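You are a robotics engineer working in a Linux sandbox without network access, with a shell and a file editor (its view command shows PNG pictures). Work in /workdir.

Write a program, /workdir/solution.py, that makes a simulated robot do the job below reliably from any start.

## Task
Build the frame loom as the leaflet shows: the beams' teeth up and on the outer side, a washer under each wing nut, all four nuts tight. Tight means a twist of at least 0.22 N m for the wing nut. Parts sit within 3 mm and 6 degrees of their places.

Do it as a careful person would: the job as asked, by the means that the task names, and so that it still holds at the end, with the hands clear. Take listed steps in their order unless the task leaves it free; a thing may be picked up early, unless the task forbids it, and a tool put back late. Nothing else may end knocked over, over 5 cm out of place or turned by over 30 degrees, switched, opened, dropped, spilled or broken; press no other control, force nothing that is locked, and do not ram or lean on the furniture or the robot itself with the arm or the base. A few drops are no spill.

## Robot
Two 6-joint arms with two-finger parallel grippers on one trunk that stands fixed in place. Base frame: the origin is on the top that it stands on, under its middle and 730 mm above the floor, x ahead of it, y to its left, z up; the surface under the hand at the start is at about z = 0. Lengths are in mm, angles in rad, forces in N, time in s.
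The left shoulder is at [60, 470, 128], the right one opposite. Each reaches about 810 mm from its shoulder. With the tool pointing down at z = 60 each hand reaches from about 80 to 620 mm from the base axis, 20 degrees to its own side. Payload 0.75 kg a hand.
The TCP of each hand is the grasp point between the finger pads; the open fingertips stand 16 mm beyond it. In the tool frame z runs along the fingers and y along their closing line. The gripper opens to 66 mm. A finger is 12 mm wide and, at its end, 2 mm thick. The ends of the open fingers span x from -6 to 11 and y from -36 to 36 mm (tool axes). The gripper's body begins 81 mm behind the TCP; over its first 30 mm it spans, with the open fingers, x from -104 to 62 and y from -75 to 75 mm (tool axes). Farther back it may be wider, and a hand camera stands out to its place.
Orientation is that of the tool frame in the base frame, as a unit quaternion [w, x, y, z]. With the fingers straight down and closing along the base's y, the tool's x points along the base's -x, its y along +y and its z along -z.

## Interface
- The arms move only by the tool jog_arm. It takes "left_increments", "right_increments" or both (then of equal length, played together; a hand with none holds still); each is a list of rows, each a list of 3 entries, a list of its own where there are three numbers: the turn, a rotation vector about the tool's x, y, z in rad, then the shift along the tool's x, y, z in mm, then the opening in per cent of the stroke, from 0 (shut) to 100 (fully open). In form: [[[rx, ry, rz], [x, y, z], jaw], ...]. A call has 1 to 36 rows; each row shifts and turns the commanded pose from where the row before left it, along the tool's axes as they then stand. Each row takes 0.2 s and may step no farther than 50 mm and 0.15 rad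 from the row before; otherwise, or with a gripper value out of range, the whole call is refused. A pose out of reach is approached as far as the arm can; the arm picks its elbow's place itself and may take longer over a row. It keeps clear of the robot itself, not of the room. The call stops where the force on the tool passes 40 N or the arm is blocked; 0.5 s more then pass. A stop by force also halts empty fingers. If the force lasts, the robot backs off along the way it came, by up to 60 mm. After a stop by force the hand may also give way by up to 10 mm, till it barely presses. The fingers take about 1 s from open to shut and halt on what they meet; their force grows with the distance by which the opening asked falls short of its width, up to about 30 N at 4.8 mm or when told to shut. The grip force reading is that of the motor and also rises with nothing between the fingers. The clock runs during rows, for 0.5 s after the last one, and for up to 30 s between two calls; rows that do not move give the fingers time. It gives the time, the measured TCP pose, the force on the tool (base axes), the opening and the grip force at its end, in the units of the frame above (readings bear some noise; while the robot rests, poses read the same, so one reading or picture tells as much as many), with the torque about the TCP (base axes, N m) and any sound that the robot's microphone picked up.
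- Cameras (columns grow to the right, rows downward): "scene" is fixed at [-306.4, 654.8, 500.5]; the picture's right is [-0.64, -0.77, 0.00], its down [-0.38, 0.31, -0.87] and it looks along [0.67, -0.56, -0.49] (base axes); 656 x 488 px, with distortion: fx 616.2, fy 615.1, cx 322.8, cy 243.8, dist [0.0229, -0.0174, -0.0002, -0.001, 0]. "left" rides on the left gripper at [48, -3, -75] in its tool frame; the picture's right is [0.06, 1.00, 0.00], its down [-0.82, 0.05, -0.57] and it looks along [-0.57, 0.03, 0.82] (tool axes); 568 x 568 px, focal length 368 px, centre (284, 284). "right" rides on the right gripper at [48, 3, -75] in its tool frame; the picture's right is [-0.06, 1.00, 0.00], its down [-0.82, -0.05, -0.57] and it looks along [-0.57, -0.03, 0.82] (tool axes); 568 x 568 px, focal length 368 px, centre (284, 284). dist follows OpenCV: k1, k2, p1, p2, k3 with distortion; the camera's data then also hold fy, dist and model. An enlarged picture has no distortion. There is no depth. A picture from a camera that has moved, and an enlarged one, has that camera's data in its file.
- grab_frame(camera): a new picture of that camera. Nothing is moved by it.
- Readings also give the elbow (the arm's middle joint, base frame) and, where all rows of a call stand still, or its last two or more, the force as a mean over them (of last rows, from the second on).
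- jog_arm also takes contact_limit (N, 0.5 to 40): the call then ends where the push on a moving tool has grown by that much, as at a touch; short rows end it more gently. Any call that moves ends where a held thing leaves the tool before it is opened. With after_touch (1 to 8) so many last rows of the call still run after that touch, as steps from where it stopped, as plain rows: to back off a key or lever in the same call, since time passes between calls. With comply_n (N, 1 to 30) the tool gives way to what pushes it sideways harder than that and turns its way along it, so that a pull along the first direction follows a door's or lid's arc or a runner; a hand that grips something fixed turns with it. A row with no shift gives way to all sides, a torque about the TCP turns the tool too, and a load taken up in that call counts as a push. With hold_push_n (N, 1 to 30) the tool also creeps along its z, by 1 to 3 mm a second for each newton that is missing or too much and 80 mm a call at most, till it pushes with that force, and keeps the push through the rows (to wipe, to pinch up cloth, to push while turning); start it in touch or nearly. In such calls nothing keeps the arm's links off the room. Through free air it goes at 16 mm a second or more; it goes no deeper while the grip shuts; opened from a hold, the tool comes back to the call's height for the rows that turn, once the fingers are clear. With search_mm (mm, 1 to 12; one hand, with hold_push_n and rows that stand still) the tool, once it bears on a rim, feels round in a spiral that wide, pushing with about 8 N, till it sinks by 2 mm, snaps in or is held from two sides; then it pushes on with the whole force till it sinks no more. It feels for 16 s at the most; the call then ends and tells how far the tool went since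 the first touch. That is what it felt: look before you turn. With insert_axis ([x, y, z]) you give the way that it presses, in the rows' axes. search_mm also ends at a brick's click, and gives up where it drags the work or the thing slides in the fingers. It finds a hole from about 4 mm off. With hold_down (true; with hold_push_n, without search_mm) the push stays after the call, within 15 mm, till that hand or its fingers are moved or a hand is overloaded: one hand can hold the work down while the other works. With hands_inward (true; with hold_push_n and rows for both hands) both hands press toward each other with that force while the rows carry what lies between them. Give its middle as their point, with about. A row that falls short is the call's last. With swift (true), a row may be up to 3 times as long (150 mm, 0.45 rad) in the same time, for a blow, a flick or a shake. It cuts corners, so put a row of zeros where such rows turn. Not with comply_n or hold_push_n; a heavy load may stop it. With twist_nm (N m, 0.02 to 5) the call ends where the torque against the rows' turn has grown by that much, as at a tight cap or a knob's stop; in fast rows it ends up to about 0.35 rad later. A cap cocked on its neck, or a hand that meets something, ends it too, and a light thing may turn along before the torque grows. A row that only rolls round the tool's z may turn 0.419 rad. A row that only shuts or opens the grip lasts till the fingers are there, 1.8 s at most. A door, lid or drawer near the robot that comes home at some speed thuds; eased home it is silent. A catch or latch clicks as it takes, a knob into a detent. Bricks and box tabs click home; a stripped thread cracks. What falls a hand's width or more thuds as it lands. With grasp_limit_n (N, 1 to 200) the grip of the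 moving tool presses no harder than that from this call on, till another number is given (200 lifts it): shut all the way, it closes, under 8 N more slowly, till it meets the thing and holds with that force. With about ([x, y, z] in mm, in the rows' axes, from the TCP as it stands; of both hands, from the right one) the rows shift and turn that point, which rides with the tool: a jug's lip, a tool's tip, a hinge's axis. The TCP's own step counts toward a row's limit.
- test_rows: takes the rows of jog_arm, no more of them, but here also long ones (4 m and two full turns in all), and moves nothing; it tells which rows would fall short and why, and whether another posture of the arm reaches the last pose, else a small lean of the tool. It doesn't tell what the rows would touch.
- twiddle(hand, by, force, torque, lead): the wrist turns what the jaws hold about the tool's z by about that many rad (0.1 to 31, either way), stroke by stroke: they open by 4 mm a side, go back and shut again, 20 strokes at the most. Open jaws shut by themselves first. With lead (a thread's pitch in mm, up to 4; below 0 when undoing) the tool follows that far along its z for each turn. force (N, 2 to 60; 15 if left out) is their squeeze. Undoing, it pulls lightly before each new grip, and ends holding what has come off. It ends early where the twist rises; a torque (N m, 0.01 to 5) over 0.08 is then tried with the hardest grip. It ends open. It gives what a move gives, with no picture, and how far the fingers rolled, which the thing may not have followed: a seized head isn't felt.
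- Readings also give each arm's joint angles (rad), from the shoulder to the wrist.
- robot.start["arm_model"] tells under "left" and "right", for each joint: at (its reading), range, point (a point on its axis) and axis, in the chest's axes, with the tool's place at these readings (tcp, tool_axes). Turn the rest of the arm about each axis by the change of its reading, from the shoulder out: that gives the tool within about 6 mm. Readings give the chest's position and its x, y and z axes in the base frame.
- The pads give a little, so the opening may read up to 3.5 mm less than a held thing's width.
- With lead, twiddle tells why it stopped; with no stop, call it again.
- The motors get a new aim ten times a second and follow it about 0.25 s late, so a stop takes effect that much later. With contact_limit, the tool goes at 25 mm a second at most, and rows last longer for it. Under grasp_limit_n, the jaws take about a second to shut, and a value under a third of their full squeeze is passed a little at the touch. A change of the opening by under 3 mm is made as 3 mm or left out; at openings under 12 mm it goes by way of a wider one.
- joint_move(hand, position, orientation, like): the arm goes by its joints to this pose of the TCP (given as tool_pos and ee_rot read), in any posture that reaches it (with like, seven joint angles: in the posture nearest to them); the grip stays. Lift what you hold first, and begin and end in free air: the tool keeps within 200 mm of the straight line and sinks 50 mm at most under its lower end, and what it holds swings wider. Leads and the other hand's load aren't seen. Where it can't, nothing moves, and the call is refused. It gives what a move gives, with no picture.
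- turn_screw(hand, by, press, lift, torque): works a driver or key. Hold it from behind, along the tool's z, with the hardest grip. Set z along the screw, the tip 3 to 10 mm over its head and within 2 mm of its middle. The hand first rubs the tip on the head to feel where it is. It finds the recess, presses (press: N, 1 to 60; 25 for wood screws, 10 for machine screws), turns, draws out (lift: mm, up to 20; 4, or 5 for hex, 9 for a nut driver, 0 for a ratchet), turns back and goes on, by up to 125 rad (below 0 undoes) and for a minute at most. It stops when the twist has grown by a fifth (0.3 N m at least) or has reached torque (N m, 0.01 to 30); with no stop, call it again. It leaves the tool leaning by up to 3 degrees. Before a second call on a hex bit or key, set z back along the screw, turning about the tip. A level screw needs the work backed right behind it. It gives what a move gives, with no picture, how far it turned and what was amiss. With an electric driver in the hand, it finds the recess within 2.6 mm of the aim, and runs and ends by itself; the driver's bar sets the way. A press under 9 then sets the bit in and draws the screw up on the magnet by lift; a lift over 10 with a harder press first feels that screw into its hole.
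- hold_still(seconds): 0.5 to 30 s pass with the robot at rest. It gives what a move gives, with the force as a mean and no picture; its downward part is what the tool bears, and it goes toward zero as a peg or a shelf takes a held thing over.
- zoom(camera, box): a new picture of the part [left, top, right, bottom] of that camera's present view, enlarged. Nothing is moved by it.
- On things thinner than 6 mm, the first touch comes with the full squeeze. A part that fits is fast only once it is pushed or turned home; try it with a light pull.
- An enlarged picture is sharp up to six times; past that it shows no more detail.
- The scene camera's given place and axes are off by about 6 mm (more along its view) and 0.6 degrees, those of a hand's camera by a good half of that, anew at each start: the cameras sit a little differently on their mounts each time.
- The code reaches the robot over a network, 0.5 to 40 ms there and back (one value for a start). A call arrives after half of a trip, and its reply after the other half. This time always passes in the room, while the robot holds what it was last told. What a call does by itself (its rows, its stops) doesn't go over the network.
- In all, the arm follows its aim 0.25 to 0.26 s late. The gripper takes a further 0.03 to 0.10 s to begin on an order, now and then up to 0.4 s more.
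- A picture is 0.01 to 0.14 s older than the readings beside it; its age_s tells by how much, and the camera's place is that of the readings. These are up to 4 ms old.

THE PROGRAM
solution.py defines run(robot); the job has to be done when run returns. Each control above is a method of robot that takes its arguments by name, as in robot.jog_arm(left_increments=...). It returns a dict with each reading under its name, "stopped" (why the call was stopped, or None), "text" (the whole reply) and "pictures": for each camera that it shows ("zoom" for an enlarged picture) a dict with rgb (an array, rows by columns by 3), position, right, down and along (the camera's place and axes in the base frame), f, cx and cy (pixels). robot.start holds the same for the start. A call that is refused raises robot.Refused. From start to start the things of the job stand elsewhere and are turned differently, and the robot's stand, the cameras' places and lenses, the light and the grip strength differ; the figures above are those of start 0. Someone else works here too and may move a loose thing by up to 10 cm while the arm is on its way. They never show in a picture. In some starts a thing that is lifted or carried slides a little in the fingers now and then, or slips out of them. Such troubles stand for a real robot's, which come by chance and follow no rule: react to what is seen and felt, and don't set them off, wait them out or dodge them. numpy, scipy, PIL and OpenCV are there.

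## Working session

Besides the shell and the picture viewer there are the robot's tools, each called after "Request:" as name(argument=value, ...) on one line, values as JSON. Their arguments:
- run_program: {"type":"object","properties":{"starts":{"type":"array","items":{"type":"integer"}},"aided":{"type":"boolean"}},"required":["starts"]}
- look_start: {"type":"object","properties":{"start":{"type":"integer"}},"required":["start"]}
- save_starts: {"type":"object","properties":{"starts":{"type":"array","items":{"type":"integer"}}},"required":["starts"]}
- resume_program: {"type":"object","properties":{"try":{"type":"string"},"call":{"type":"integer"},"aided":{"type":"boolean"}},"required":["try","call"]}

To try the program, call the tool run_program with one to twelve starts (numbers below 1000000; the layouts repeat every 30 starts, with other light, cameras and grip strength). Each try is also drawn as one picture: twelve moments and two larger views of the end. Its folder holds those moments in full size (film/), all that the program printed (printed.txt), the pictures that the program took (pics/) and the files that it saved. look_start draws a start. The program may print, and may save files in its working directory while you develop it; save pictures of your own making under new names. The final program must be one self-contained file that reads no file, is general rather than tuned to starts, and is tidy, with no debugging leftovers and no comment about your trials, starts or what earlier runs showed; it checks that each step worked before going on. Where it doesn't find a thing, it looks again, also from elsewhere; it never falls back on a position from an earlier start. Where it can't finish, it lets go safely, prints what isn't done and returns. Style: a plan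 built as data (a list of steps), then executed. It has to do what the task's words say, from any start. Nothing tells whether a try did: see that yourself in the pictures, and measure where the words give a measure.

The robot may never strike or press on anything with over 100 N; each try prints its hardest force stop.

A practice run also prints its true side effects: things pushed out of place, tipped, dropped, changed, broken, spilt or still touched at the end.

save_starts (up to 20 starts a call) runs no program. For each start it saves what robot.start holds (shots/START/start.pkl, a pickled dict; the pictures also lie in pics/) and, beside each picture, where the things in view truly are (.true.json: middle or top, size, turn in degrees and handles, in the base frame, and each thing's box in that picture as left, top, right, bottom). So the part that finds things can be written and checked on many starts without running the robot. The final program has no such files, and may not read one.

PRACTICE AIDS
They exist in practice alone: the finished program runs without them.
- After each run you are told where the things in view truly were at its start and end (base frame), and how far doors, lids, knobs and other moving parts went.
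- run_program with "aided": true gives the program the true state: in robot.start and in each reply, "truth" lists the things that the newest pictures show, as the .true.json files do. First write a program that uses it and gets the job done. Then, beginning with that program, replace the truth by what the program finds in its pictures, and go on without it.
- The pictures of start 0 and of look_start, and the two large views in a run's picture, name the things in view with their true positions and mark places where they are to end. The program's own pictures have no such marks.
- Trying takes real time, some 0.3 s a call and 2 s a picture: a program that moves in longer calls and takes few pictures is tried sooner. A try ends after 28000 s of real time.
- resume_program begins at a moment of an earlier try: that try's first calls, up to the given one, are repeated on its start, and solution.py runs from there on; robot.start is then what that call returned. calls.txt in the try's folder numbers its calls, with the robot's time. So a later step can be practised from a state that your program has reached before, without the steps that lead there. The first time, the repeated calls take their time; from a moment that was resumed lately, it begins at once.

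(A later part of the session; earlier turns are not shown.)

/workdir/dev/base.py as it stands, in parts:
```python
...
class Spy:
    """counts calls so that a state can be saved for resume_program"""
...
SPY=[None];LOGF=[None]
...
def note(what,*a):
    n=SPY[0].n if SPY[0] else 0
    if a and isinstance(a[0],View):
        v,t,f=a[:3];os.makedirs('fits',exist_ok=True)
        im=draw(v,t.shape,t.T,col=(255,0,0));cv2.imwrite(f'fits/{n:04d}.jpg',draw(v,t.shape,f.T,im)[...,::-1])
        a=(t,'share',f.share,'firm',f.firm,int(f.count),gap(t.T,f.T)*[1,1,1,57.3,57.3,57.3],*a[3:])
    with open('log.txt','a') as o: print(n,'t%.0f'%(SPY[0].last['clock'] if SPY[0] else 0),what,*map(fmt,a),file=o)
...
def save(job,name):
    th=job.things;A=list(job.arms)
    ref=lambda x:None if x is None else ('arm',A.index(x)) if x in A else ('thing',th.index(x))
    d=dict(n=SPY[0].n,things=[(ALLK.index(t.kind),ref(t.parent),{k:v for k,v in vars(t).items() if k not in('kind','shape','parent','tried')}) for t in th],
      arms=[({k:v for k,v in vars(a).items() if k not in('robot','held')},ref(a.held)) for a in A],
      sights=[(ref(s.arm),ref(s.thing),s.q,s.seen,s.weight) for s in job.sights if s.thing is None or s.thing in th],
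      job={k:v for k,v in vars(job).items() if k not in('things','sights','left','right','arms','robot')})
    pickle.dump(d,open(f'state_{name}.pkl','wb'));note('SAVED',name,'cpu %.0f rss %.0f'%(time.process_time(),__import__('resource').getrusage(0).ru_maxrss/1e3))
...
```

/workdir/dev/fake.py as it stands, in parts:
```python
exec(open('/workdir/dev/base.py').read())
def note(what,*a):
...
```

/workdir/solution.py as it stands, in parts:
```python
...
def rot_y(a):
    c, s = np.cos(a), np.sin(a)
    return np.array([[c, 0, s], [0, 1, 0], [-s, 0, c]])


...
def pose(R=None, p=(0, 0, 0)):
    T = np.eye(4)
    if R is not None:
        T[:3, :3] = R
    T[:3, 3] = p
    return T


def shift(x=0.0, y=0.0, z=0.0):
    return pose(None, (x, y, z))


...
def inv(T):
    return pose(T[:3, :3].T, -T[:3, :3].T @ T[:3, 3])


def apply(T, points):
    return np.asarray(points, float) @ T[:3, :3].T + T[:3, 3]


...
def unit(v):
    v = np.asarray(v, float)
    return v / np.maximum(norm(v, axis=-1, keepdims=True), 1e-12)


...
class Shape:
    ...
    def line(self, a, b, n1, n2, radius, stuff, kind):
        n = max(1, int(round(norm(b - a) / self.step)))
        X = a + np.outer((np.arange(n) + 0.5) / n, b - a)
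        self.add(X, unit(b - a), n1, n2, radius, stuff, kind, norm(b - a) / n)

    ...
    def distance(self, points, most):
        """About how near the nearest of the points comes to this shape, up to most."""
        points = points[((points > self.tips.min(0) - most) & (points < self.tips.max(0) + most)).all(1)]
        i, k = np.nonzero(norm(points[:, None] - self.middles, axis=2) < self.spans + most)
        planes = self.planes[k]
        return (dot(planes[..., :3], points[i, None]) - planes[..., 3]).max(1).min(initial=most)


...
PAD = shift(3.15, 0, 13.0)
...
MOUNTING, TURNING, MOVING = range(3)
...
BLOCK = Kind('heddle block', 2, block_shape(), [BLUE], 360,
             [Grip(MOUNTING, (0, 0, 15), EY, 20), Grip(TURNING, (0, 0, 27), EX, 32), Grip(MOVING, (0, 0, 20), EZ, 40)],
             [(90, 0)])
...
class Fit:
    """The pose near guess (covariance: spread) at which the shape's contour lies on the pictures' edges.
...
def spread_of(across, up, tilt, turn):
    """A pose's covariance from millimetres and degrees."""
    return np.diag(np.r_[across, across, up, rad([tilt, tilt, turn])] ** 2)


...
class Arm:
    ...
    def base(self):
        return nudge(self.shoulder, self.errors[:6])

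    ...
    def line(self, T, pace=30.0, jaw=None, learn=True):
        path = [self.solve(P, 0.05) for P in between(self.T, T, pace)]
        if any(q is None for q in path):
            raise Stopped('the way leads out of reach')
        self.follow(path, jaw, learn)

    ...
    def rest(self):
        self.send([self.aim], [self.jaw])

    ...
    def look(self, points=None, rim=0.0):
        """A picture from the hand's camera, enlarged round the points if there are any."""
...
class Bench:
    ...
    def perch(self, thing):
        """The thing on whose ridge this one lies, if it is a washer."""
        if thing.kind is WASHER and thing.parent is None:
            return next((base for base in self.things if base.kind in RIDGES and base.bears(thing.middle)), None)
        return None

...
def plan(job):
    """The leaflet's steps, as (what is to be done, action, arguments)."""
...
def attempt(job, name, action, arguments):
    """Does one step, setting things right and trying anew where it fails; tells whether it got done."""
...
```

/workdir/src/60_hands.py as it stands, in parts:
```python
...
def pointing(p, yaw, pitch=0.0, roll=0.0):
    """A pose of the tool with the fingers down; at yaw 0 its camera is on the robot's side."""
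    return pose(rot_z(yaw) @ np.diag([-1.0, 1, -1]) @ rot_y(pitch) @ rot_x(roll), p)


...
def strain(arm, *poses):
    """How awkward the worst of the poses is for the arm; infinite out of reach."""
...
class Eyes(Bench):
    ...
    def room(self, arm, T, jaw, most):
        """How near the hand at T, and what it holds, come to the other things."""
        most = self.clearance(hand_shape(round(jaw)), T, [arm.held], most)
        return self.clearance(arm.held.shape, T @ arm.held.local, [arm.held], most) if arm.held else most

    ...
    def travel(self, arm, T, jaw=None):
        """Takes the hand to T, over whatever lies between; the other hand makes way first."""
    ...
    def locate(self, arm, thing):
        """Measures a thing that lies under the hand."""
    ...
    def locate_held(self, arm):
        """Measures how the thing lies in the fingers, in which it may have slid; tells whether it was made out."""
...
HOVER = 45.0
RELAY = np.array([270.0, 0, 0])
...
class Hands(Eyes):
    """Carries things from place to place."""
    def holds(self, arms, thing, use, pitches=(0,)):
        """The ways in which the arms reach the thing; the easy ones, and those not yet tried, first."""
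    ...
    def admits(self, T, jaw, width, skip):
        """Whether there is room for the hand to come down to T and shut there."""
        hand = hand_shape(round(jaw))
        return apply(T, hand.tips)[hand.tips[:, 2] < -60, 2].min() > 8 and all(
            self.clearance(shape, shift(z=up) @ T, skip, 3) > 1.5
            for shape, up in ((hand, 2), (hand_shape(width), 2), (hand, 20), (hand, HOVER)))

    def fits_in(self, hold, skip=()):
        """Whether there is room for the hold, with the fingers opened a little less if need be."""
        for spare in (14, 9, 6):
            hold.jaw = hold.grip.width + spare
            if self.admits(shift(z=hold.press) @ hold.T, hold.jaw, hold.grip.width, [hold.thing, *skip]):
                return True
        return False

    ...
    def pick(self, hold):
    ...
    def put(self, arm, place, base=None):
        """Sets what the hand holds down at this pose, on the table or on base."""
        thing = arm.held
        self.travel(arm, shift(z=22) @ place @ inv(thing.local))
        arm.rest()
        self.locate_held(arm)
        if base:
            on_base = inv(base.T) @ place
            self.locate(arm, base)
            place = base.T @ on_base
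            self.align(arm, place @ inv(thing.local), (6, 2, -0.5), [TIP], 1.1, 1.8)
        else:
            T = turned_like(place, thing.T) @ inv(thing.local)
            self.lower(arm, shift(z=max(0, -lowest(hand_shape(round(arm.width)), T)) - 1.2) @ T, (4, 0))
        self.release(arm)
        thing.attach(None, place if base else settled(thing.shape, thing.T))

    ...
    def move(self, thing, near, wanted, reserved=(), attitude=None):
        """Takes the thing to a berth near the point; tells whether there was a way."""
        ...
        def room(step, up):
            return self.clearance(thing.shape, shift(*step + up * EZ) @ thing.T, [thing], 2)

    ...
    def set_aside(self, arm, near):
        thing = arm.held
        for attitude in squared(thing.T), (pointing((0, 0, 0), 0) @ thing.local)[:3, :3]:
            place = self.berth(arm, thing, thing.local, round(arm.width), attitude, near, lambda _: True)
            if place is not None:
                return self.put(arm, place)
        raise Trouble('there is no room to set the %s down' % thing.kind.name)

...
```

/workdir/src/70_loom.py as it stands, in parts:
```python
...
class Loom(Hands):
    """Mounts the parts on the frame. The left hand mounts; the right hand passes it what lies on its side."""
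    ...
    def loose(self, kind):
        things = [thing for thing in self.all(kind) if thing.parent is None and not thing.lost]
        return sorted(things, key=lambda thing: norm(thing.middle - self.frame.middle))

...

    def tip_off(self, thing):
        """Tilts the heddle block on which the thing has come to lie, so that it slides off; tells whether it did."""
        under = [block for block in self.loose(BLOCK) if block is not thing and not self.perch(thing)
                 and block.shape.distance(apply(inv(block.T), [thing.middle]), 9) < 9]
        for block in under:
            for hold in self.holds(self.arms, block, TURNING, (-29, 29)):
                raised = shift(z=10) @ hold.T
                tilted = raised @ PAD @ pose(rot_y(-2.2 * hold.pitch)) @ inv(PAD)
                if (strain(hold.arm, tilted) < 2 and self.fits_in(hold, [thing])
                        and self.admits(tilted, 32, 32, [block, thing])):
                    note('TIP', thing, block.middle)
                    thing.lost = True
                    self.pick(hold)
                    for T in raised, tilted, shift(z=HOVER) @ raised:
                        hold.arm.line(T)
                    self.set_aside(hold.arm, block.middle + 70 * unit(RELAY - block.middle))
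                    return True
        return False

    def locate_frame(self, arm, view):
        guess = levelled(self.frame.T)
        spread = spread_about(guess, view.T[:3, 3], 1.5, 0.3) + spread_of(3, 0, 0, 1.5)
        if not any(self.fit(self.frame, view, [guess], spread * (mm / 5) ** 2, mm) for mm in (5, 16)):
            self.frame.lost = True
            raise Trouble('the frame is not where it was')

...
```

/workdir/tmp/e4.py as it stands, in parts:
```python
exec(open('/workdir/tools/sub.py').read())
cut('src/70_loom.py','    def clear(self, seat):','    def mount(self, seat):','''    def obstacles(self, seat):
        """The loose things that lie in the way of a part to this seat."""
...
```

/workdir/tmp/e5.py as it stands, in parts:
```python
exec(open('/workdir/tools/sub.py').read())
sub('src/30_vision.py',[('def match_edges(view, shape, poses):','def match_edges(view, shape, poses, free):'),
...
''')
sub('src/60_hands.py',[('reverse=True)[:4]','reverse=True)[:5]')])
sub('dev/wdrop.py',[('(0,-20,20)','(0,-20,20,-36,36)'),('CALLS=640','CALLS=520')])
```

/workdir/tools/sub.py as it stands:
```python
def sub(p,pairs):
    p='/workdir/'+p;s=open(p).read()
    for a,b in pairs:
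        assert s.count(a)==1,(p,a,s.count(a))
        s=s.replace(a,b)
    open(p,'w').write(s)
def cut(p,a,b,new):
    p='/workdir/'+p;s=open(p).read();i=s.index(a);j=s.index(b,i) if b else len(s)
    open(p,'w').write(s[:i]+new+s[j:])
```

```bash
cd /workdir && python3 - <<'E'
exec(open('/workdir/tools/sub.py').read())
sub('src/60_hands.py',[("""        thing = arm.held
        self.travel(arm, shift(z=22) @ place @ inv(thing.local))
        arm.rest()
        self.locate_held(arm)
        if base:
            on_base = inv(base.T) @ place
            self.locate(arm, base)
            place = base.T @ on_base
""","""        thing = arm.held
        T = place @ inv(thing.local)
        back = T[:3, :3] @ [-0.35, 0, -1]
        vantage = shift(*22 * back / back[2]) @ T
        sees = base and strain(arm, vantage) < 2.5 and self.room(arm, vantage, arm.opening, 7) > 6
        self.travel(arm, vantage if sees else shift(z=22) @ T)
        arm.rest()
        self.locate_held(arm)
        if base:
            on_base = inv(base.T) @ place
            self.locate(arm, base)
            place = base.T @ on_base
            arm.line(shift(z=20) @ place @ inv(thing.local))
""")])
cut('src/70_loom.py','    def tip_off(self, thing):','    def locate_frame(self',
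'''    def tiltings(self, block, skip):
        """Holds by which a heddle block can be tilted where it stands, each with the poses that the hand goes through."""
        for hold in self.holds(self.arms, block, TURNING, (-29, 29)):
            raised = shift(z=10) @ hold.T
            tilted = raised @ PAD @ pose(rot_y(-2.2 * hold.pitch)) @ inv(PAD)
            if strain(hold.arm, tilted) < 2 and self.fits_in(hold, skip) and self.admits(tilted, 32, 32, [block, *skip]):
                yield hold, (raised, tilted, shift(z=HOVER) @ raised)

    def tip_off(self, thing):
        """Tilts the heddle block on which the thing has come to lie, or moves it for that; tells whether it did."""
        under = [block for block in self.loose(BLOCK) if block is not thing and not self.perch(thing)
                 and block.shape.distance(apply(inv(block.T), [thing.middle]), 9) < 9]
        for block in under:
            for hold, poses in self.tiltings(block, [thing]):
                note('TIP', thing, block.middle)
                thing.lost = True
                self.pick(hold)
                for T in poses:
                    hold.arm.line(T)
                self.set_aside(hold.arm, block.middle + 70 * unit(RELAY - block.middle))
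                return True
            lie = inv(block.T) @ thing.T
            if self.move(block, RELAY, lambda there: any(self.tiltings(there, [block, thing]))):
                thing.local, thing.lost = block.T @ lie, True
                return True
        return False

''')
E
grep -n "def tip_off" -A25 src/70_loom.py | tail -8; cat tools/sub.py
cat > dev/slot.py <<'E'
exec(open('/workdir/dev/base.py').read())
def run(robot):
    robot=SPY[0]=Spy(robot)
    put=Hands.put;B=dict(n=0)
    def put2(s,arm,place,base=None):
        t=arm.held;slot=False
        if base:
            B['n']+=1
            if B['n']==4:
                l=inv(base.T)@place;l[0,3]=0.7;place=base.T@l;slot=True;note('SLOT')
        put(s,arm,place,base)
        if base and not slot:
            T=pointing((0,0,0),0);arm.rest();v=arm.look(apply(base.T,base.shape.tips),10)
            fb=Fit(base.shape,base.T,spread_of(3,1,.3,3),[v],4,[(t.shape,t.T)]);fw=Fit(t.shape,t.T,spread_of(3,.3,.3,.01),[v],4)
            d=(inv(fb.T)@fw.T)[:3,3];note('PERCH',(abs(d[0])-13.2),d[1],d[2]-40,fb.share,fw.share,'pitch',arm.T[2,0],base.middle)
    Hands.put=put2
    job=Loom(robot);job.done=0;attempt(job,'survey',job.survey,[]);save(job,'0')
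    for i,st in enumerate(plan(job)[:7]):
        note('STEP',st[0])
        if not attempt(job,*st): print('FAILED',st[0]);break
        job.done=i+1;save(job,str(i+1))
    attempt(job,'free',job.recover,[]);attempt(job,'retire',job.retire,[])
E
cp solution.py tmp/built_047.py; cp dev/slot.py solution.py; python3 dev/fake.py 14 3
```

```text
146-
147-    def locate_frame(self, arm, view):
148-        guess = levelled(self.frame.T)
149-        spread = spread_about(guess, view.T[:3, 3], 1.5, 0.3) + spread_of(3, 0, 0, 1.5)
150-        if not any(self.fit(self.frame, view, [guess], spread * (mm / 5) ** 2, mm) for mm in (5, 16)):
151-            self.frame.lost = True
152-            raise Trouble('the frame is not where it was')
153-
def sub(p,pairs):
    p='/workdir/'+p;s=open(p).read()
    for a,b in pairs:
        assert s.count(a)==1,(p,a,s.count(a))
        s=s.replace(a,b)
    open(p,'w').write(s)
def cut(p,a,b,new):
    p='/workdir/'+p;s=open(p).read();i=s.index(a);j=s.index(b,i) if b else len(s)
    open(p,'w').write(s[:i]+new+s[j:])
14 9s 473 F:-60,0,-12 M:blockl F:-60,0,-12 p p p S:nutl-36/22/4 S:nutr-36/22/4 S:nutr36/22/4 S:nutr36/15/1 M:blockl
3 9s 496 F:-70,40,-12 M:blockl F:-70,40,-12 M:stickl F:-70,40,-12 p p p p S:nutr36/15/1 S:nutr36/22/4 S:nutr36/22/4 S:nutr-36/22/4
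```

Request:
run_program(starts=[104,134,81,82,83,84,85,86])

```text
start 104: the program ran to its end; ended at 844 s after 588 calls; force stops 0; side effects: none; picture: runs/048_start104/film.png
truly, at the start (base frame, mm): loom frame middle [396.0, 214.0, 23.0], turned -88.0 degrees; warp beam middle [402.0, 407.0, 12.0], turned -93.0 degrees; warp beam middle [257.0, 570.0, 12.0], turned 90.0 degrees; washer middle [352.0, -18.0, 17.0], turned 81.0 degrees; washer middle [395.0, -25.0, 17.0], turned 81.0 degrees; washer middle [439.0, -31.0, 17.0], turned 81.0 degrees; washer middle [482.0, -38.0, 17.0], turned 81.0 degrees; heddle block middle [133.0, 0.0, 20.0], turned 62.0 degrees; heddle block middle [264.0, 155.0, 20.0], turned 88.0 degrees; heddle bar middle [336.0, 482.0, 12.0], turned -79.0 degrees; lease stick middle [132.0, 282.0, 5.0], turned -47.0 degrees; wing nut middle [248.0, -140.0, 7.0], turned 28.0 degrees; wing nut middle [473.0, -93.0, 15.0], turned -129.0 degrees; wing nut middle [486.0, -180.0, 7.0], turned 27.0 degrees; wing nut middle [226.0, 28.0, 7.0], turned -169.0 degrees; parts board middle [412.0, -60.0, 8.0], turned -99.0 degrees
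truly, at the end (base frame, mm): loom frame middle [383.0, 258.0, 23.0], turned -89.0 degrees; warp beam middle [381.0, 388.0, 32.0], turned 91.0 degrees; warp beam middle [386.0, 127.0, 32.0], turned -89.0 degrees; washer middle [296.0, 387.0, 37.0], turned -151.0 degrees; washer middle [466.0, 389.0, 37.0], turned 131.0 degrees; washer middle [301.0, 127.0, 37.0], turned -28.0 degrees; washer middle [471.0, 129.0, 37.0], turned 158.0 degrees; heddle block middle [242.0, -37.0, 20.0], turned 150.0 degrees; heddle block middle [264.0, 155.0, 20.0], turned 88.0 degrees; heddle bar middle [336.0, 482.0, 12.0], turned -79.0 degrees; lease stick middle [132.0, 282.0, 5.0], turned -47.0 degrees; wing nut middle [248.0, -140.0, 7.0], turned 28.0 degrees; wing nut middle [474.0, -92.0, 15.0], turned -129.0 degrees; wing nut middle [486.0, -180.0, 7.0], turned 27.0 degrees; wing nut middle [226.0, 28.0, 7.0], turned -169.0 degrees; kit box left lid wing middle [259.0, -446.0, 2.0], turned to 0.0 degrees (shut 90.0, open 0.0)
truly, parts that move: kit box lid flap turns from 90 (shut) to 0 (open) degrees: 0 at the start, 0 to 0 on the way, 0 at the end; kit box lid turns from 90 (shut) to 0 (open) degrees: 0 at the start, 0 to 0 on the way, 0 at the end; kit box left lid wing turns from 90 (shut) to 0 (open) degrees: 0 at the start, 0 to 0 on the way, 0 at the end; kit box back wall turns from 90 (shut) to 0 (open) degrees: -0 at the start, -0 to -0 on the way, -0 at the end; kit box right lid wing turns from 90 (shut) to 0 (open) degrees: 0 at the start, 0 to 0 on the way, 0 at the end
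washer 4: the washer is not where it was
washer 4: the washer does not lie as it seemed to
washer 4: the washer is not where it was
washer 4: the washer is not where it was
washer 4: the washer is not where it was
washer 4: stopped in row 26 (left hand): the held thing left the tool; the commanded pose is now the measured one

start 134: the program ran to its end; ended at 1750 s after 1383 calls; force stops 0; side effects: none; picture: runs/048_start134/film.png
truly, at the start (base frame, mm): loom frame middle [396.0, 214.0, 23.0], turned -88.0 degrees; warp beam middle [402.0, 407.0, 12.0], turned -93.0 degrees; warp beam middle [257.0, 570.0, 12.0], turned 90.0 degrees; washer middle [352.0, -18.0, 17.0], turned 81.0 degrees; washer middle [395.0, -25.0, 17.0], turned 81.0 degrees; washer middle [439.0, -31.0, 17.0], turned 81.0 degrees; washer middle [482.0, -38.0, 17.0], turned 81.0 degrees; heddle block middle [133.0, 0.0, 20.0], turned 62.0 degrees; heddle block middle [264.0, 155.0, 20.0], turned 88.0 degrees; heddle bar middle [336.0, 482.0, 12.0], turned -79.0 degrees; lease stick middle [132.0, 282.0, 5.0], turned -47.0 degrees; wing nut middle [248.0, -140.0, 7.0], turned 28.0 degrees; wing nut middle [473.0, -93.0, 15.0], turned -129.0 degrees; wing nut middle [486.0, -180.0, 7.0], turned 27.0 degrees; wing nut middle [226.0, 28.0, 7.0], turned -169.0 degrees; parts board middle [412.0, -60.0, 8.0], turned -99.0 degrees
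truly, at the end (base frame, mm): loom frame middle [388.0, 263.0, 23.0], turned -88.0 degrees; warp beam middle [383.0, 393.0, 32.0], turned 92.0 degrees; warp beam middle [391.0, 133.0, 32.0], turned -88.0 degrees; washer middle [298.0, 390.0, 37.0], turned -148.0 degrees; washer middle [468.0, 395.0, 37.0], turned 153.0 degrees; washer middle [307.0, 130.0, 37.0], turned -28.0 degrees; washer middle [477.0, 133.0, 43.0], turned 56.0 degrees; heddle block middle [277.0, -26.0, 10.0], turned 60.0 degrees; heddle block middle [264.0, 155.0, 20.0], turned 88.0 degrees; heddle bar middle [336.0, 482.0, 12.0], turned -79.0 degrees; lease stick middle [132.0, 282.0, 5.0], turned -47.0 degrees; wing nut middle [248.0, -140.0, 7.0], turned 28.0 degrees; wing nut middle [471.0, -95.0, 15.0], turned -129.0 degrees; wing nut middle [486.0, -180.0, 7.0], turned 27.0 degrees; wing nut middle [226.0, 28.0, 7.0], turned -167.0 degrees; kit box left lid wing middle [259.0, -446.0, 2.0], turned to 0.0 degrees (shut 90.0, open 0.0)
truly, parts that move: kit box left lid wing turns from 90 (shut) to 0 (open) degrees: 0 at the start, 0 to 0 on the way, 0 at the end; kit box lid flap turns from 90 (shut) to 0 (open) degrees: 0 at the start, 0 to 0 on the way, 0 at the end; kit box back wall turns from 90 (shut) to 0 (open) degrees: -0 at the start, -0 to -0 on the way, -0 at the end; kit box lid turns from 90 (shut) to 0 (open) degrees: 0 at the start, 0 to 0 on the way, 0 at the end; kit box left back ear turns from 90 (shut) to 0 (open) degrees: 0 at the start, 0 to 0 on the way, 0 at the end
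second warp beam: the frame is not where it was
second warp beam: the hand fell short in row 1 (row 1: the arm can't take that pose from this posture; short by 0.0 mm and 0.052 rad)
washer 4: the washer is not where it was
washer 4: the washer is not where it was
washer 4: the washer is not where it was
washer 4: the washer is not where it was
washer 4: the washer is not where it was
washer 4: the washer is not where it was
washer 4: the washer is not where it was
washer 4: the washer is not where it was
washer 4: the washer is not where it was

start 81: the program ran to its end; ended at 856 s after 686 calls; force stops 0; side effects: none; picture: runs/048_start81/film.png
truly, at the start (base frame, mm): loom frame middle [395.0, 104.0, 23.0], turned -90.0 degrees; warp beam middle [332.0, 307.0, 12.0], turned -86.0 degrees; warp beam middle [526.0, 363.0, 12.0], turned -91.0 degrees; washer middle [320.0, -108.0, 17.0], turned 78.0 degrees; washer middle [363.0, -117.0, 17.0], turned 78.0 degrees; washer middle [406.0, -126.0, 17.0], turned 78.0 degrees; washer middle [449.0, -135.0, 17.0], turned 78.0 degrees; heddle block middle [377.0, -284.0, 20.0], turned 7.0 degrees; heddle block middle [126.0, -145.0, 20.0], turned -90.0 degrees; heddle bar middle [389.0, 424.0, 12.0], turned -81.0 degrees; lease stick middle [162.0, 56.0, 5.0], turned -61.0 degrees; wing nut middle [254.0, -108.0, 7.0], turned -99.0 degrees; wing nut middle [209.0, -83.0, 7.0], turned 150.0 degrees; wing nut middle [507.0, -268.0, 7.0], turned -115.0 degrees; wing nut middle [552.0, -154.0, 7.0], turned -115.0 degrees; parts board middle [378.0, -153.0, 8.0], turned -102.0 degrees
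truly, at the end (base frame, mm): loom frame middle [314.0, 182.0, 23.0], turned -102.0 degrees; warp beam middle [341.0, 309.0, 32.0], turned 78.0 degrees; warp beam middle [286.0, 56.0, 32.0], turned -102.0 degrees; washer middle [259.0, 327.0, 37.0], turned -169.0 degrees; washer middle [425.0, 290.0, 37.0], turned 138.0 degrees; washer middle [203.0, 74.0, 37.0], turned -43.0 degrees; washer middle [369.0, 37.0, 37.0], turned 54.0 degrees; heddle block middle [377.0, -284.0, 20.0], turned 7.0 degrees; heddle block middle [348.0, 207.0, 20.0], turned 176.0 degrees; heddle bar middle [389.0, 424.0, 12.0], turned -81.0 degrees; lease stick middle [123.0, 67.0, 5.0], turned 179.0 degrees; wing nut middle [254.0, -108.0, 7.0], turned -99.0 degrees; wing nut middle [209.0, -83.0, 7.0], turned 150.0 degrees; wing nut middle [507.0, -268.0, 7.0], turned -115.0 degrees; wing nut middle [552.0, -154.0, 7.0], turned -115.0 degrees; kit box left lid wing middle [260.0, -546.0, 2.0], turned to 0.0 degrees (shut 90.0, open 0.0)
truly, parts that move: kit box lid flap turns from 90 (shut) to 0 (open) degrees: 0 at the start, 0 to 0 on the way, 0 at the end; kit box left lid wing turns from 90 (shut) to 0 (open) degrees: 0 at the start, 0 to 0 on the way, 0 at the end; kit box lid turns from 90 (shut) to 0 (open) degrees: 0 at the start, 0 to 0 on the way, 0 at the end
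washer 4: the washer is not where it was
washer 4: the washer is not where it was

start 82: the program ran to its end; ended at 1864 s after 1278 calls; force stops 1, the hardest at 43 N; side effects: none; picture: runs/048_start82/film.png
truly, at the start (base frame, mm): loom frame middle [378.0, 88.0, 23.0], turned -84.0 degrees; warp beam middle [360.0, 301.0, 12.0], turned -92.0 degrees; warp beam middle [371.0, 372.0, 12.0], turned -91.0 degrees; washer middle [344.0, -128.0, 17.0], turned 90.0 degrees; washer middle [388.0, -128.0, 17.0], turned 90.0 degrees; washer middle [432.0, -128.0, 17.0], turned 90.0 degrees; washer middle [476.0, -128.0, 17.0], turned 90.0 degrees; heddle block middle [114.0, 22.0, 20.0], turned 138.0 degrees; heddle block middle [253.0, -277.0, 20.0], turned -115.0 degrees; heddle bar middle [361.0, 460.0, 12.0], turned -105.0 degrees; lease stick middle [148.0, 225.0, 5.0], turned -35.0 degrees; wing nut middle [239.0, 72.0, 7.0], turned 90.0 degrees; wing nut middle [454.0, -268.0, 7.0], turned -155.0 degrees; wing nut middle [303.0, -142.0, 7.0], turned -3.0 degrees; wing nut middle [354.0, -222.0, 15.0], turned -122.0 degrees; parts board middle [410.0, -160.0, 8.0], turned -90.0 degrees
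truly, at the end (base frame, mm): loom frame middle [298.0, 166.0, 23.0], turned -108.0 degrees; warp beam middle [339.0, 290.0, 32.0], turned 72.0 degrees; warp beam middle [258.0, 43.0, 32.0], turned -108.0 degrees; washer middle [178.0, 70.0, 37.0], turned 133.0 degrees; washer middle [420.0, 264.0, 37.0], turned -48.0 degrees; washer middle [258.0, 317.0, 37.0], turned 12.0 degrees; washer middle [339.0, 16.0, 37.0], turned -40.0 degrees; heddle block middle [248.0, -34.0, 20.0], turned 1.0 degrees; heddle block middle [253.0, -277.0, 20.0], turned -115.0 degrees; heddle bar middle [361.0, 460.0, 12.0], turned -105.0 degrees; lease stick middle [148.0, 225.0, 5.0], turned -35.0 degrees; wing nut middle [163.0, -44.0, 7.0], turned 89.0 degrees; wing nut middle [454.0, -268.0, 7.0], turned -155.0 degrees; wing nut middle [303.0, -142.0, 7.0], turned -3.0 degrees; wing nut middle [355.0, -220.0, 15.0], turned -122.0 degrees; kit box left lid wing middle [260.0, -546.0, 2.0], turned to 0.0 degrees (shut 90.0, open 0.0)
truly, parts that move: kit box left lid wing turns from 90 (shut) to 0 (open) degrees: 0 at the start, 0 to 0 on the way, 0 at the end; kit box lid flap turns from 90 (shut) to 0 (open) degrees: 0 at the start, 0 to 0 on the way, 0 at the end; kit box lid turns from 90 (shut) to 0 (open) degrees: 0 at the start, 0 to 0 on the way, 0 at the end
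first warp beam: the warp beam is not where it was
washer 4: the washer is not where it was
washer 4: the washer is not where it was
washer 4: the heddle block is not where it was
washer 4: the washer is not where it was
washer 4: the washer does not lie as it seemed to
washer 4: the washer is not where it was
washer 4: the fingers missed the heddle block
washer 4: the washer is not where it was
washer 4: stopped in row 8 (right hand): the force on the tool passed its limit at 43 N (the readings are from after the stop); the commanded pose is now the measured one

start 83: the program ran to its end; ended at 817 s after 614 calls; force stops 0; side effects: none; picture: runs/048_start83/film.png
truly, at the start (base frame, mm): loom frame middle [354.0, 160.0, 23.0], turned -96.0 degrees; warp beam middle [348.0, 359.0, 12.0], turned -90.0 degrees; warp beam middle [493.0, 514.0, 12.0], turned 85.0 degrees; washer middle [285.0, -62.0, 17.0], turned 89.0 degrees; washer middle [329.0, -62.0, 17.0], turned 89.0 degrees; washer middle [373.0, -63.0, 17.0], turned 89.0 degrees; washer middle [417.0, -64.0, 17.0], turned 89.0 degrees; heddle block middle [189.0, -138.0, 20.0], turned 24.0 degrees; heddle block middle [246.0, -196.0, 20.0], turned -16.0 degrees; heddle bar middle [340.0, 439.0, 12.0], turned -101.0 degrees; lease stick middle [123.0, 254.0, 5.0], turned 141.0 degrees; wing nut middle [115.0, 97.0, 7.0], turned 180.0 degrees; wing nut middle [171.0, -39.0, 7.0], turned -60.0 degrees; wing nut middle [366.0, -173.0, 7.0], turned 78.0 degrees; wing nut middle [467.0, -105.0, 7.0], turned 60.0 degrees; parts board middle [351.0, -95.0, 8.0], turned -91.0 degrees
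truly, at the end (base frame, mm): loom frame middle [316.0, 189.0, 23.0], turned -96.0 degrees; warp beam middle [330.0, 317.0, 32.0], turned 84.0 degrees; warp beam middle [303.0, 59.0, 32.0], turned -96.0 degrees; washer middle [218.0, 68.0, 37.0], turned 143.0 degrees; washer middle [415.0, 309.0, 37.0], turned -34.0 degrees; washer middle [246.0, 327.0, 37.0], turned 1.0 degrees; washer middle [388.0, 51.0, 37.0], turned 37.0 degrees; heddle block middle [283.0, 8.0, 20.0], turned 174.0 degrees; heddle block middle [246.0, -196.0, 20.0], turned -16.0 degrees; heddle bar middle [340.0, 439.0, 12.0], turned -101.0 degrees; lease stick middle [123.0, 254.0, 5.0], turned 141.0 degrees; wing nut middle [115.0, 97.0, 7.0], turned 180.0 degrees; wing nut middle [171.0, -39.0, 7.0], turned -60.0 degrees; wing nut middle [366.0, -173.0, 7.0], turned 78.0 degrees; wing nut middle [467.0, -105.0, 7.0], turned 60.0 degrees; kit box left lid wing middle [209.0, -496.0, 2.0], turned to 0.0 degrees (shut 90.0, open 0.0)
truly, parts that move: kit box lid turns from 90 (shut) to 0 (open) degrees: 0 at the start, 0 to 0 on the way, 0 at the end; kit box left lid wing turns from 90 (shut) to 0 (open) degrees: 0 at the start, 0 to 0 on the way, 0 at the end; kit box lid flap turns from 90 (shut) to 0 (open) degrees: 0 at the start, 0 to 0 on the way, 0 at the end; kit box back wall turns from 90 (shut) to 0 (open) degrees: -0 at the start, -0 to -0 on the way, -0 at the end
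second warp beam: the warp beam is not where it was
washer 4: the washer is not where it was
washer 4: there is no room to take the washer
washer 4: the washer is not where it was

start 84: the program ran to its end; ended at 1174 s after 892 calls; force stops 0; side effects: none; picture: runs/048_start84/film.png
truly, at the start (base frame, mm): loom frame middle [402.0, 106.0, 23.0], turned -86.0 degrees; warp beam middle [393.0, 320.0, 12.0], turned -90.0 degrees; warp beam middle [440.0, 374.0, 12.0], turned -94.0 degrees; washer middle [370.0, -122.0, 17.0], turned 87.0 degrees; washer middle [414.0, -125.0, 17.0], turned 87.0 degrees; washer middle [458.0, -127.0, 17.0], turned 87.0 degrees; washer middle [501.0, -129.0, 17.0], turned 87.0 degrees; heddle block middle [276.0, -264.0, 20.0], turned -52.0 degrees; heddle block middle [122.0, -116.0, 20.0], turned 84.0 degrees; heddle bar middle [406.0, 447.0, 12.0], turned -80.0 degrees; lease stick middle [184.0, 60.0, 5.0], turned -170.0 degrees; wing nut middle [381.0, -79.0, 7.0], turned -155.0 degrees; wing nut middle [202.0, -103.0, 7.0], turned 112.0 degrees; wing nut middle [243.0, -125.0, 7.0], turned -95.0 degrees; wing nut middle [263.0, 16.0, 7.0], turned -78.0 degrees; parts board middle [434.0, -158.0, 8.0], turned -93.0 degrees
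truly, at the end (base frame, mm): loom frame middle [331.0, 184.0, 23.0], turned -98.0 degrees; warp beam middle [349.0, 313.0, 32.0], turned 82.0 degrees; warp beam middle [312.0, 55.0, 32.0], turned -99.0 degrees; washer middle [265.0, 324.0, 37.0], turned 21.0 degrees; washer middle [433.0, 300.0, 37.0], turned -38.0 degrees; washer middle [228.0, 67.0, 37.0], turned 104.0 degrees; washer middle [396.0, 43.0, 37.0], turned 13.0 degrees; heddle block middle [276.0, -264.0, 20.0], turned -52.0 degrees; heddle block middle [285.0, -10.0, 20.0], turned -178.0 degrees; heddle bar middle [406.0, 447.0, 12.0], turned -80.0 degrees; lease stick middle [184.0, 60.0, 5.0], turned -170.0 degrees; wing nut middle [382.0, -79.0, 7.0], turned -154.0 degrees; wing nut middle [202.0, -103.0, 7.0], turned 112.0 degrees; wing nut middle [243.0, -125.0, 7.0], turned -95.0 degrees; wing nut middle [250.0, -58.0, 7.0], turned -74.0 degrees; kit box left lid wing middle [260.0, -546.0, 2.0], turned to 0.0 degrees (shut 90.0, open 0.0)
truly, parts that move: kit box lid flap turns from 90 (shut) to 0 (open) degrees: 0 at the start, 0 to 0 on the way, 0 at the end; kit box lid turns from 90 (shut) to 0 (open) degrees: 0 at the start, 0 to 0 on the way, 0 at the end; kit box left lid wing turns from 90 (shut) to 0 (open) degrees: 0 at the start, 0 to 0 on the way, 0 at the end
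washer 4: the washer is not where it was
washer 4: the washer is not where it was
washer 4: the washer is not where it was
washer 4: the washer is not where it was

start 85: the program ran to its end; ended at 884 s after 670 calls; force stops 0; side effects: none; picture: runs/048_start85/film.png
truly, at the start (base frame, mm): loom frame middle [406.0, 71.0, 23.0], turned -90.0 degrees; warp beam middle [357.0, 290.0, 12.0], turned -91.0 degrees; warp beam middle [474.0, 362.0, 12.0], turned -95.0 degrees; washer middle [300.0, -141.0, 17.0], turned 89.0 degrees; washer middle [344.0, -141.0, 17.0], turned 89.0 degrees; washer middle [388.0, -142.0, 17.0], turned 89.0 degrees; washer middle [432.0, -143.0, 17.0], turned 89.0 degrees; heddle block middle [261.0, 118.0, 20.0], turned -64.0 degrees; heddle block middle [103.0, -120.0, 20.0], turned -68.0 degrees; heddle bar middle [347.0, 433.0, 12.0], turned -83.0 degrees; lease stick middle [166.0, 109.0, 5.0], turned 166.0 degrees; wing nut middle [282.0, -250.0, 7.0], turned 151.0 degrees; wing nut middle [522.0, -197.0, 7.0], turned 93.0 degrees; wing nut middle [237.0, 48.0, 7.0], turned -163.0 degrees; wing nut middle [397.0, -215.0, 15.0], turned 94.0 degrees; parts board middle [366.0, -174.0, 8.0], turned -91.0 degrees
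truly, at the end (base frame, mm): loom frame middle [317.0, 178.0, 23.0], turned -102.0 degrees; warp beam middle [346.0, 305.0, 32.0], turned 78.0 degrees; warp beam middle [290.0, 51.0, 32.0], turned -102.0 degrees; washer middle [372.0, 33.0, 37.0], turned -12.0 degrees; washer middle [207.0, 70.0, 37.0], turned -77.0 degrees; washer middle [428.0, 287.0, 37.0], turned 137.0 degrees; washer middle [262.0, 324.0, 37.0], turned -163.0 degrees; heddle block middle [272.0, -3.0, 20.0], turned 173.0 degrees; heddle block middle [103.0, -120.0, 20.0], turned -68.0 degrees; heddle bar middle [347.0, 433.0, 12.0], turned -83.0 degrees; lease stick middle [166.0, 109.0, 5.0], turned 166.0 degrees; wing nut middle [282.0, -250.0, 7.0], turned 151.0 degrees; wing nut middle [522.0, -197.0, 7.0], turned 93.0 degrees; wing nut middle [177.0, -30.0, 7.0], turned -165.0 degrees; wing nut middle [397.0, -213.0, 15.0], turned 94.0 degrees; kit box left lid wing middle [259.0, -546.0, 2.0], turned to 0.0 degrees (shut 90.0, open 0.0)
truly, parts that move: kit box lid flap turns from 90 (shut) to 0 (open) degrees: 0 at the start, 0 to 0 on the way, 0 at the end; kit box left lid wing turns from 90 (shut) to 0 (open) degrees: 0 at the start, 0 to 0 on the way, 0 at the end; kit box lid turns from 90 (shut) to 0 (open) degrees: 0 at the start, 0 to 0 on the way, 0 at the end
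washer 4: the washer is not where it was
washer 4: the fingers missed the washer
washer 4: the washer is not where it was
washer 4: the washer is not where it was

start 86: the program ran to its end; ended at 1197 s after 880 calls; force stops 0; side effects: none; picture: runs/048_start86/film.png
truly, at the start (base frame, mm): loom frame middle [401.0, 131.0, 23.0], turned -87.0 degrees; warp beam middle [352.0, 366.0, 12.0], turned 86.0 degrees; warp beam middle [408.0, 424.0, 12.0], turned -88.0 degrees; washer middle [339.0, -78.0, 17.0], turned 88.0 degrees; washer middle [383.0, -80.0, 17.0], turned 88.0 degrees; washer middle [427.0, -82.0, 17.0], turned 88.0 degrees; washer middle [471.0, -84.0, 17.0], turned 88.0 degrees; heddle block middle [211.0, -124.0, 20.0], turned 132.0 degrees; heddle block middle [131.0, 65.0, 20.0], turned -13.0 degrees; heddle bar middle [442.0, 538.0, 12.0], turned 89.0 degrees; lease stick middle [183.0, 331.0, 5.0], turned 157.0 degrees; wing nut middle [215.0, 157.0, 7.0], turned 138.0 degrees; wing nut middle [441.0, -141.0, 15.0], turned 171.0 degrees; wing nut middle [444.0, -212.0, 7.0], turned 166.0 degrees; wing nut middle [245.0, -49.0, 7.0], turned 21.0 degrees; parts board middle [404.0, -113.0, 8.0], turned -92.0 degrees
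truly, at the end (base frame, mm): loom frame middle [361.0, 220.0, 23.0], turned -99.0 degrees; warp beam middle [380.0, 349.0, 32.0], turned 81.0 degrees; warp beam middle [341.0, 92.0, 32.0], turned -99.0 degrees; washer middle [296.0, 361.0, 37.0], turned 21.0 degrees; washer middle [464.0, 335.0, 37.0], turned -38.0 degrees; washer middle [258.0, 104.0, 37.0], turned 142.0 degrees; washer middle [425.0, 79.0, 37.0], turned 13.0 degrees; heddle block middle [283.0, 5.0, 20.0], turned 103.0 degrees; heddle block middle [237.0, 5.0, 10.0], turned -133.0 degrees; heddle bar middle [442.0, 538.0, 12.0], turned 89.0 degrees; lease stick middle [183.0, 331.0, 5.0], turned 157.0 degrees; wing nut middle [215.0, 157.0, 7.0], turned 138.0 degrees; wing nut middle [443.0, -141.0, 15.0], turned 171.0 degrees; wing nut middle [444.0, -212.0, 7.0], turned 166.0 degrees; wing nut middle [245.0, -49.0, 7.0], turned 21.0 degrees; kit box left lid wing middle [259.0, -496.0, 2.0], turned to 0.0 degrees (shut 90.0, open 0.0)
truly, parts that move: kit box left lid wing turns from 90 (shut) to 0 (open) degrees: 0 at the start, 0 to 0 on the way, 0 at the end; kit box right lid wing turns from 90 (shut) to 0 (open) degrees: 0 at the start, 0 to 0 on the way, 0 at the end; kit box lid flap turns from 90 (shut) to 0 (open) degrees: 0 at the start, 0 to 0 on the way, 0 at the end; kit box lid turns from 90 (shut) to 0 (open) degrees: 0 at the start, 0 to 0 on the way, 0 at the end; kit box back wall turns from 90 (shut) to 0 (open) degrees: -0 at the start, -0 to -0 on the way, -0 at the end
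washer 4: the washer is not where it was
washer 4: the washer is not where it was
washer 4: the washer is not where it was
washer 4: the washer is not where it was
washer 4: the washer is not where it was
washer 4: the washer is not where it was
washer 4: the washer is not where it was
washer 4: the washer is not where it was
washer 4: there is no room to take the washer
washer 4: the washer is not where it was
```

```bash
cd /workdir && grep -h PERCH runs/048_*/log.txt | cut -d' ' -f4- | column -t | head -70; for s in 134 82; do echo == $s; sed -n '/SLOT/,$p' runs/048_start$s/log.txt | grep -E "SLOT|TIP|MOVE|STAND|DRAG|TROUBLE|found|CONFIRM|PERCH|CLEAR" | cut -c1-170; done
```

```text
== 134
493 t673 SLOT
531 t723 found washer (124.0 -3.0 32.3|-31.9 70.0 41.7) 0.67 0.68 108 True [-4.18 -0.88 -9.09] 
531 t723 TROUBLE washer 4 the washer is not where it was 
531 t723 DRAG washer left [124.55 -2.42 32.53] [30.31 -17.50 0.00]
541 t728 TROUBLE washer 4 the washer is not where it was 
547 t735 found washer (333.8 -20.1 29.0|69.2 54.1 -85.7) 0.74 0.75 61 True [209.75 -17.04 -3.34] 
547 t735 MOVE washer right [333.61 -20.81 29.15] -> (269.5 -5.7 6.9|13.1 48.8 -28.1)
558 t777 TROUBLE washer 4 the washer is not where it was 
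667 t893 found washer (125.2 -1.2 30.5|-8.5 35.4 26.2) 0.77 0.74 113 True [-208.61 18.87 1.50] 
667 t893 DRAG washer left [125.61 -0.97 31.13] [30.31 -17.50 0.00]
678 t906 TROUBLE washer 4 the washer is not where it was 
802 t1040 found washer (125.6 -2.8 36.1|-7.8 33.9 25.0) 0.77 0.74 119 True [0.37 -1.64 5.66] 
802 t1040 DRAG washer left [125.97 -2.62 36.81] [30.31 -17.50 0.00]
813 t1052 TROUBLE washer 4 the washer is not where it was 
961 t1225 found washer (323.2 142.6 43.7|-62.7 59.7 76.5) 0.68 0.53 81 True [197.65 145.40 7.58] 
961 t1225 MOVE washer left [323.17 143.37 43.88] -> (269.4 -6.0 6.9|0.0 50.0 0.0)
971 t1232 TROUBLE washer 4 the washer is not where it was 
1100 t1366 found washer (126.1 0.6 28.9|56.7 36.0 -104.0) 0.90 0.87 105 True [-197.15 -141.94 -14.83] 
1100 t1366 DRAG washer left [125.77 0.04 29.32] [30.31 -17.50 0.00]
1111 t1386 MOVE washer right [156.03 -17.58 8.97] -> (281.5 -18.3 6.9|-13.1 48.8 28.1)
1117 t1426 TROUBLE washer 4 the washer is not where it was 
1240 t1560 found washer (124.4 -2.1 25.4|0.1 0.1 -65.9) 0.87 0.85 130 False [-31.94 14.78 16.44] 
1240 t1560 MOVE heddle block right [127.88 -2.73 21.41] -> (270.0 -6.0 0.0|-0.0 -0.0 60.8)
1285 t1615 found washer (267.6 -0.2 36.3|25.0 13.8 -120.0) 0.87 0.81 97 True [1.00 5.00 12.33] 
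1295 t1631 found washer (269.9 -5.1 28.3|22.2 12.1 -121.4) 0.97 0.96 195 True [2.38 -4.98 -7.99] 
1295 t1631 TROUBLE washer 4 the washer is not where it was 
1298 t1635 DRAG washer left [269.79 -5.37 29.08] [-30.31 17.50 0.00]
1314 t1656 found heddle block (262.7 1.1 10.5|48.4 -86.2 -95.2) 0.83 0.81 154 True [-7.27 6.86 10.48] 
1315 t1656 found washer (239.4 14.6 5.5|2.0 58.6 -3.6) 0.80 0.59 81 True [-0.23 2.23 5.48] 
1315 t1656 TROUBLE washer 4 the washer is not where it was 
1318 t1660 TIP washer [245.73 11.39 12.48]
1346 t1709 found washer (236.7 14.9 -0.0|0.0 0.1 -75.0) 0.89 0.82 112 False [-2.71 0.30 -5.48] 
1382 t1746 CONFIRM washer True (0.2 -0.1 0.3|0.2 -0.3 -0.0) 36.00
== 82
424 t612 SLOT
462 t667 found washer (114.1 21.9 27.4|-27.3 24.9 92.3) 0.81 0.78 179 True [1.64 -0.65 -13.06] 
462 t667 TROUBLE washer 4 the washer is not where it was 
462 t667 MOVE heddle block left [112.93 22.05 20.45] -> (246.0 -30.0 0.0|0.0 0.0 137.1)
487 t699 found washer (244.0 -28.6 25.4|8.0 28.2 -30.9) 0.98 0.98 124 True [-1.65 1.90 -1.50] 
487 t699 DRAG washer right [244.36 -28.80 26.13] [-35.00 -60.62 0.00]
506 t726 TROUBLE washer 4 the washer is not where it was 
513 t737 found washer (244.9 -37.9 24.0|0.1 0.1 -82.7) 0.98 0.96 90 False [35.90 51.33 24.00] 
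513 t737 TIP washer [244.56 -30.33 20.00]
518 t753 found heddle block (245.5 -38.8 -0.1|0.3 0.3 139.6) 0.93 0.91 155 False [0.95 -8.50 -0.09] 
519 t753 found washer (246.5 -39.2 29.0|-28.2 19.9 106.9) 0.75 0.75 160 True [1.58 -1.32 5.01] 
519 t753 TROUBLE washer 4 the heddle block is not where it was 
522 t757 DRAG washer left [246.38 -38.84 29.71] [17.50 30.31 0.00]
529 t768 found washer (246.2 -39.4 29.1|-71.5 30.1 118.0) 0.64 0.51 116 True [-0.34 -0.14 0.12] 
529 t768 TROUBLE washer 4 the washer is not where it was 
532 t771 DRAG washer left [245.68 -38.85 29.51] [-30.31 -17.50 0.00]
535 t776 TROUBLE washer 4 the washer does not lie as it seemed to 
535 t776 DRAG washer left [246.04 -38.86 28.35] [17.50 30.31 0.00]
551 t793 found heddle block (249.4 -26.0 10.5|34.6 106.2 106.7) 0.92 0.88 168 False [3.91 12.81 10.56] 
556 t793 TROUBLE washer 4 the washer is not where it was 
799 t1053 found washer (322.8 -135.7 29.4|-59.7 67.3 66.9) 0.62 0.56 72 True [58.88 -127.17 29.41] 
799 t1053 MOVE heddle block right [261.25 -9.89 10.57] -> (239.7 -98.1 10.0|56.4 86.4 86.4)
820 t1106 MOVE heddle block right [257.34 -89.62 10.00] -> (239.8 -98.2 10.0|56.0 86.7 86.7)
840 t1154 MOVE heddle block right [259.67 -89.20 10.00] -> (239.7 -98.1 10.0|56.2 86.6 86.6)
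860 t1206 MOVE heddle block right [258.20 -89.94 10.00] -> (239.7 -98.0 10.0|56.5 86.3 86.3)
871 t1258 TROUBLE washer 4 the fingers missed the heddle block 
886 t1277 found washer (278.9 -83.4 -0.0|0.0 0.2 -3.3) 0.74 0.70 88 False [-43.87 52.33 -29.41] 
906 t1320 found wing nut (152.8 -44.0 7.0|84.2 56.8 81.3) 0.82 0.86 23 False [0.18 -1.54 -0.02] 
906 t1320 DRAG washer right [278.95 -83.40 0.80] [20.00 0.00 0.00]
917 t1329 TROUBLE washer 4 the washer is not where it was 
924 t1337 found washer (279.1 -83.1 -0.0|-0.1 0.1 43.1) 0.91 0.85 126 False [0.15 0.33 -0.00] 
934 t1360 found wing nut (300.2 -143.5 -0.0|1.1 -2.5 177.7) 0.84 0.83 27 False [-2.41 -7.56 -7.03] 
947 t1384 found wing nut (153.1 -43.6 7.0|84.8 57.3 80.1) 0.75 0.78 21 False [0.27 0.34 0.01] 
963 t1421 found parts board (406.9 -164.0 -0.3|0.1 -0.3 89.1) 0.96 0.96 93 False [0.67 -0.48 -0.31] 
969 t1428 found wing nut (451.6 -282.8 7.0|16.5 -114.9 -115.3) 0.90 0.92 28 False [-1.45 -1.73 0.04] 
980 t1444 found wing nut (301.8 -134.4 7.0|90.7 11.7 -15.7) 0.80 0.82 28 False [1.60 9.14 6.97] 
981 t1444 found washer (279.4 -83.4 0.0|0.0 0.0 -22.2) 0.79 0.71 114 False [0.35 -0.31 0.00] 
1023 t1517 found wing nut (359.6 -228.2 14.9|32.1 -94.4 -79.9) 0.95 0.91 41 False [2.23 2.25 -0.07] 
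1023 t1517 found wing nut (301.6 -135.2 7.1|87.8 6.6 -15.1) 0.89 0.90 41 False [-0.18 -0.81 0.10] 
1039 t1530 found wing nut (301.7 -135.0 6.9|89.8 -3.1 -4.2) 0.82 0.82 27 False [0.08 0.22 -0.15] 
1041 t1530 found washer (279.3 -83.3 -0.0|0.0 0.1 -32.7) 0.77 0.65 164 False [-0.10 0.08 -0.00] 
1061 t1556 found washer (279.2 -82.9 0.0|-0.1 0.1 123.8) 0.71 0.69 104 False [-0.13 0.40 0.00] 
1081 t1580 found washer (279.0 -83.3 -0.0|-0.0 0.0 120.3) 0.71 0.72 81 False [-0.23 -0.43 -0.00] 
1084 t1586 found wing nut (357.1 -230.0 15.1|61.2 -98.1 -113.4) 0.82 0.82 23 False [-2.44 -1.76 0.17] 
1088 t1599 found wing nut (303.0 -136.2 7.0|91.5 2.9 -21.0) 0.89 0.87 25 False [1.36 -1.20 0.12] 
1088 t1599 DRAG washer right [278.97 -83.32 0.80] [20.00 0.00 0.00]
1095 t1614 TROUBLE washer 4 stopped in row 8 (right hand): the force on the tool passed its limit at 43 N (the readings are from after the stop); the commanded pose is no
1102 t1619 found washer (287.8 -84.7 -0.0|-0.1 0.1 41.8) 0.88 0.82 123 False [8.64 -1.36 0.05] 
1105 t1626 found wing nut (361.1 -228.8 3.9|49.1 -91.4 -88.9) 1.00 1.00 31 True [3.96 1.19 -11.17] 
1112 t1646 found wing nut (300.9 -136.5 7.0|92.5 -2.0 -3.9) 0.90 0.86 27 False [-2.13 -0.35 -0.06] 
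1147 t1708 found wing nut (451.9 -282.8 7.0|16.2 -115.0 -115.1) 0.86 0.86 25 False [0.36 0.06 0.00] 
1151 t1718 found heddle block (94.9 -222.9 9.8|54.0 89.3 89.0) 0.68 0.65 48 False [-143.83 -124.02 -0.87] 
1151 t1718 STAND heddle block right -36.00 16.18 grip 1 [118.85 -210.38 9.72] -> (246.0 -35.6 2.8|0.0 -25.3 -178.2)
1199 t1784 PERCH -0.15 2.21 -0.21 0.98 0.97 pitch -0.09 [246.09 -35.80 20.13]
1277 t1860 CONFIRM washer True (-0.5 -0.2 -0.6|0.8 0.0 0.0) 36.00bash: column: command not found
```

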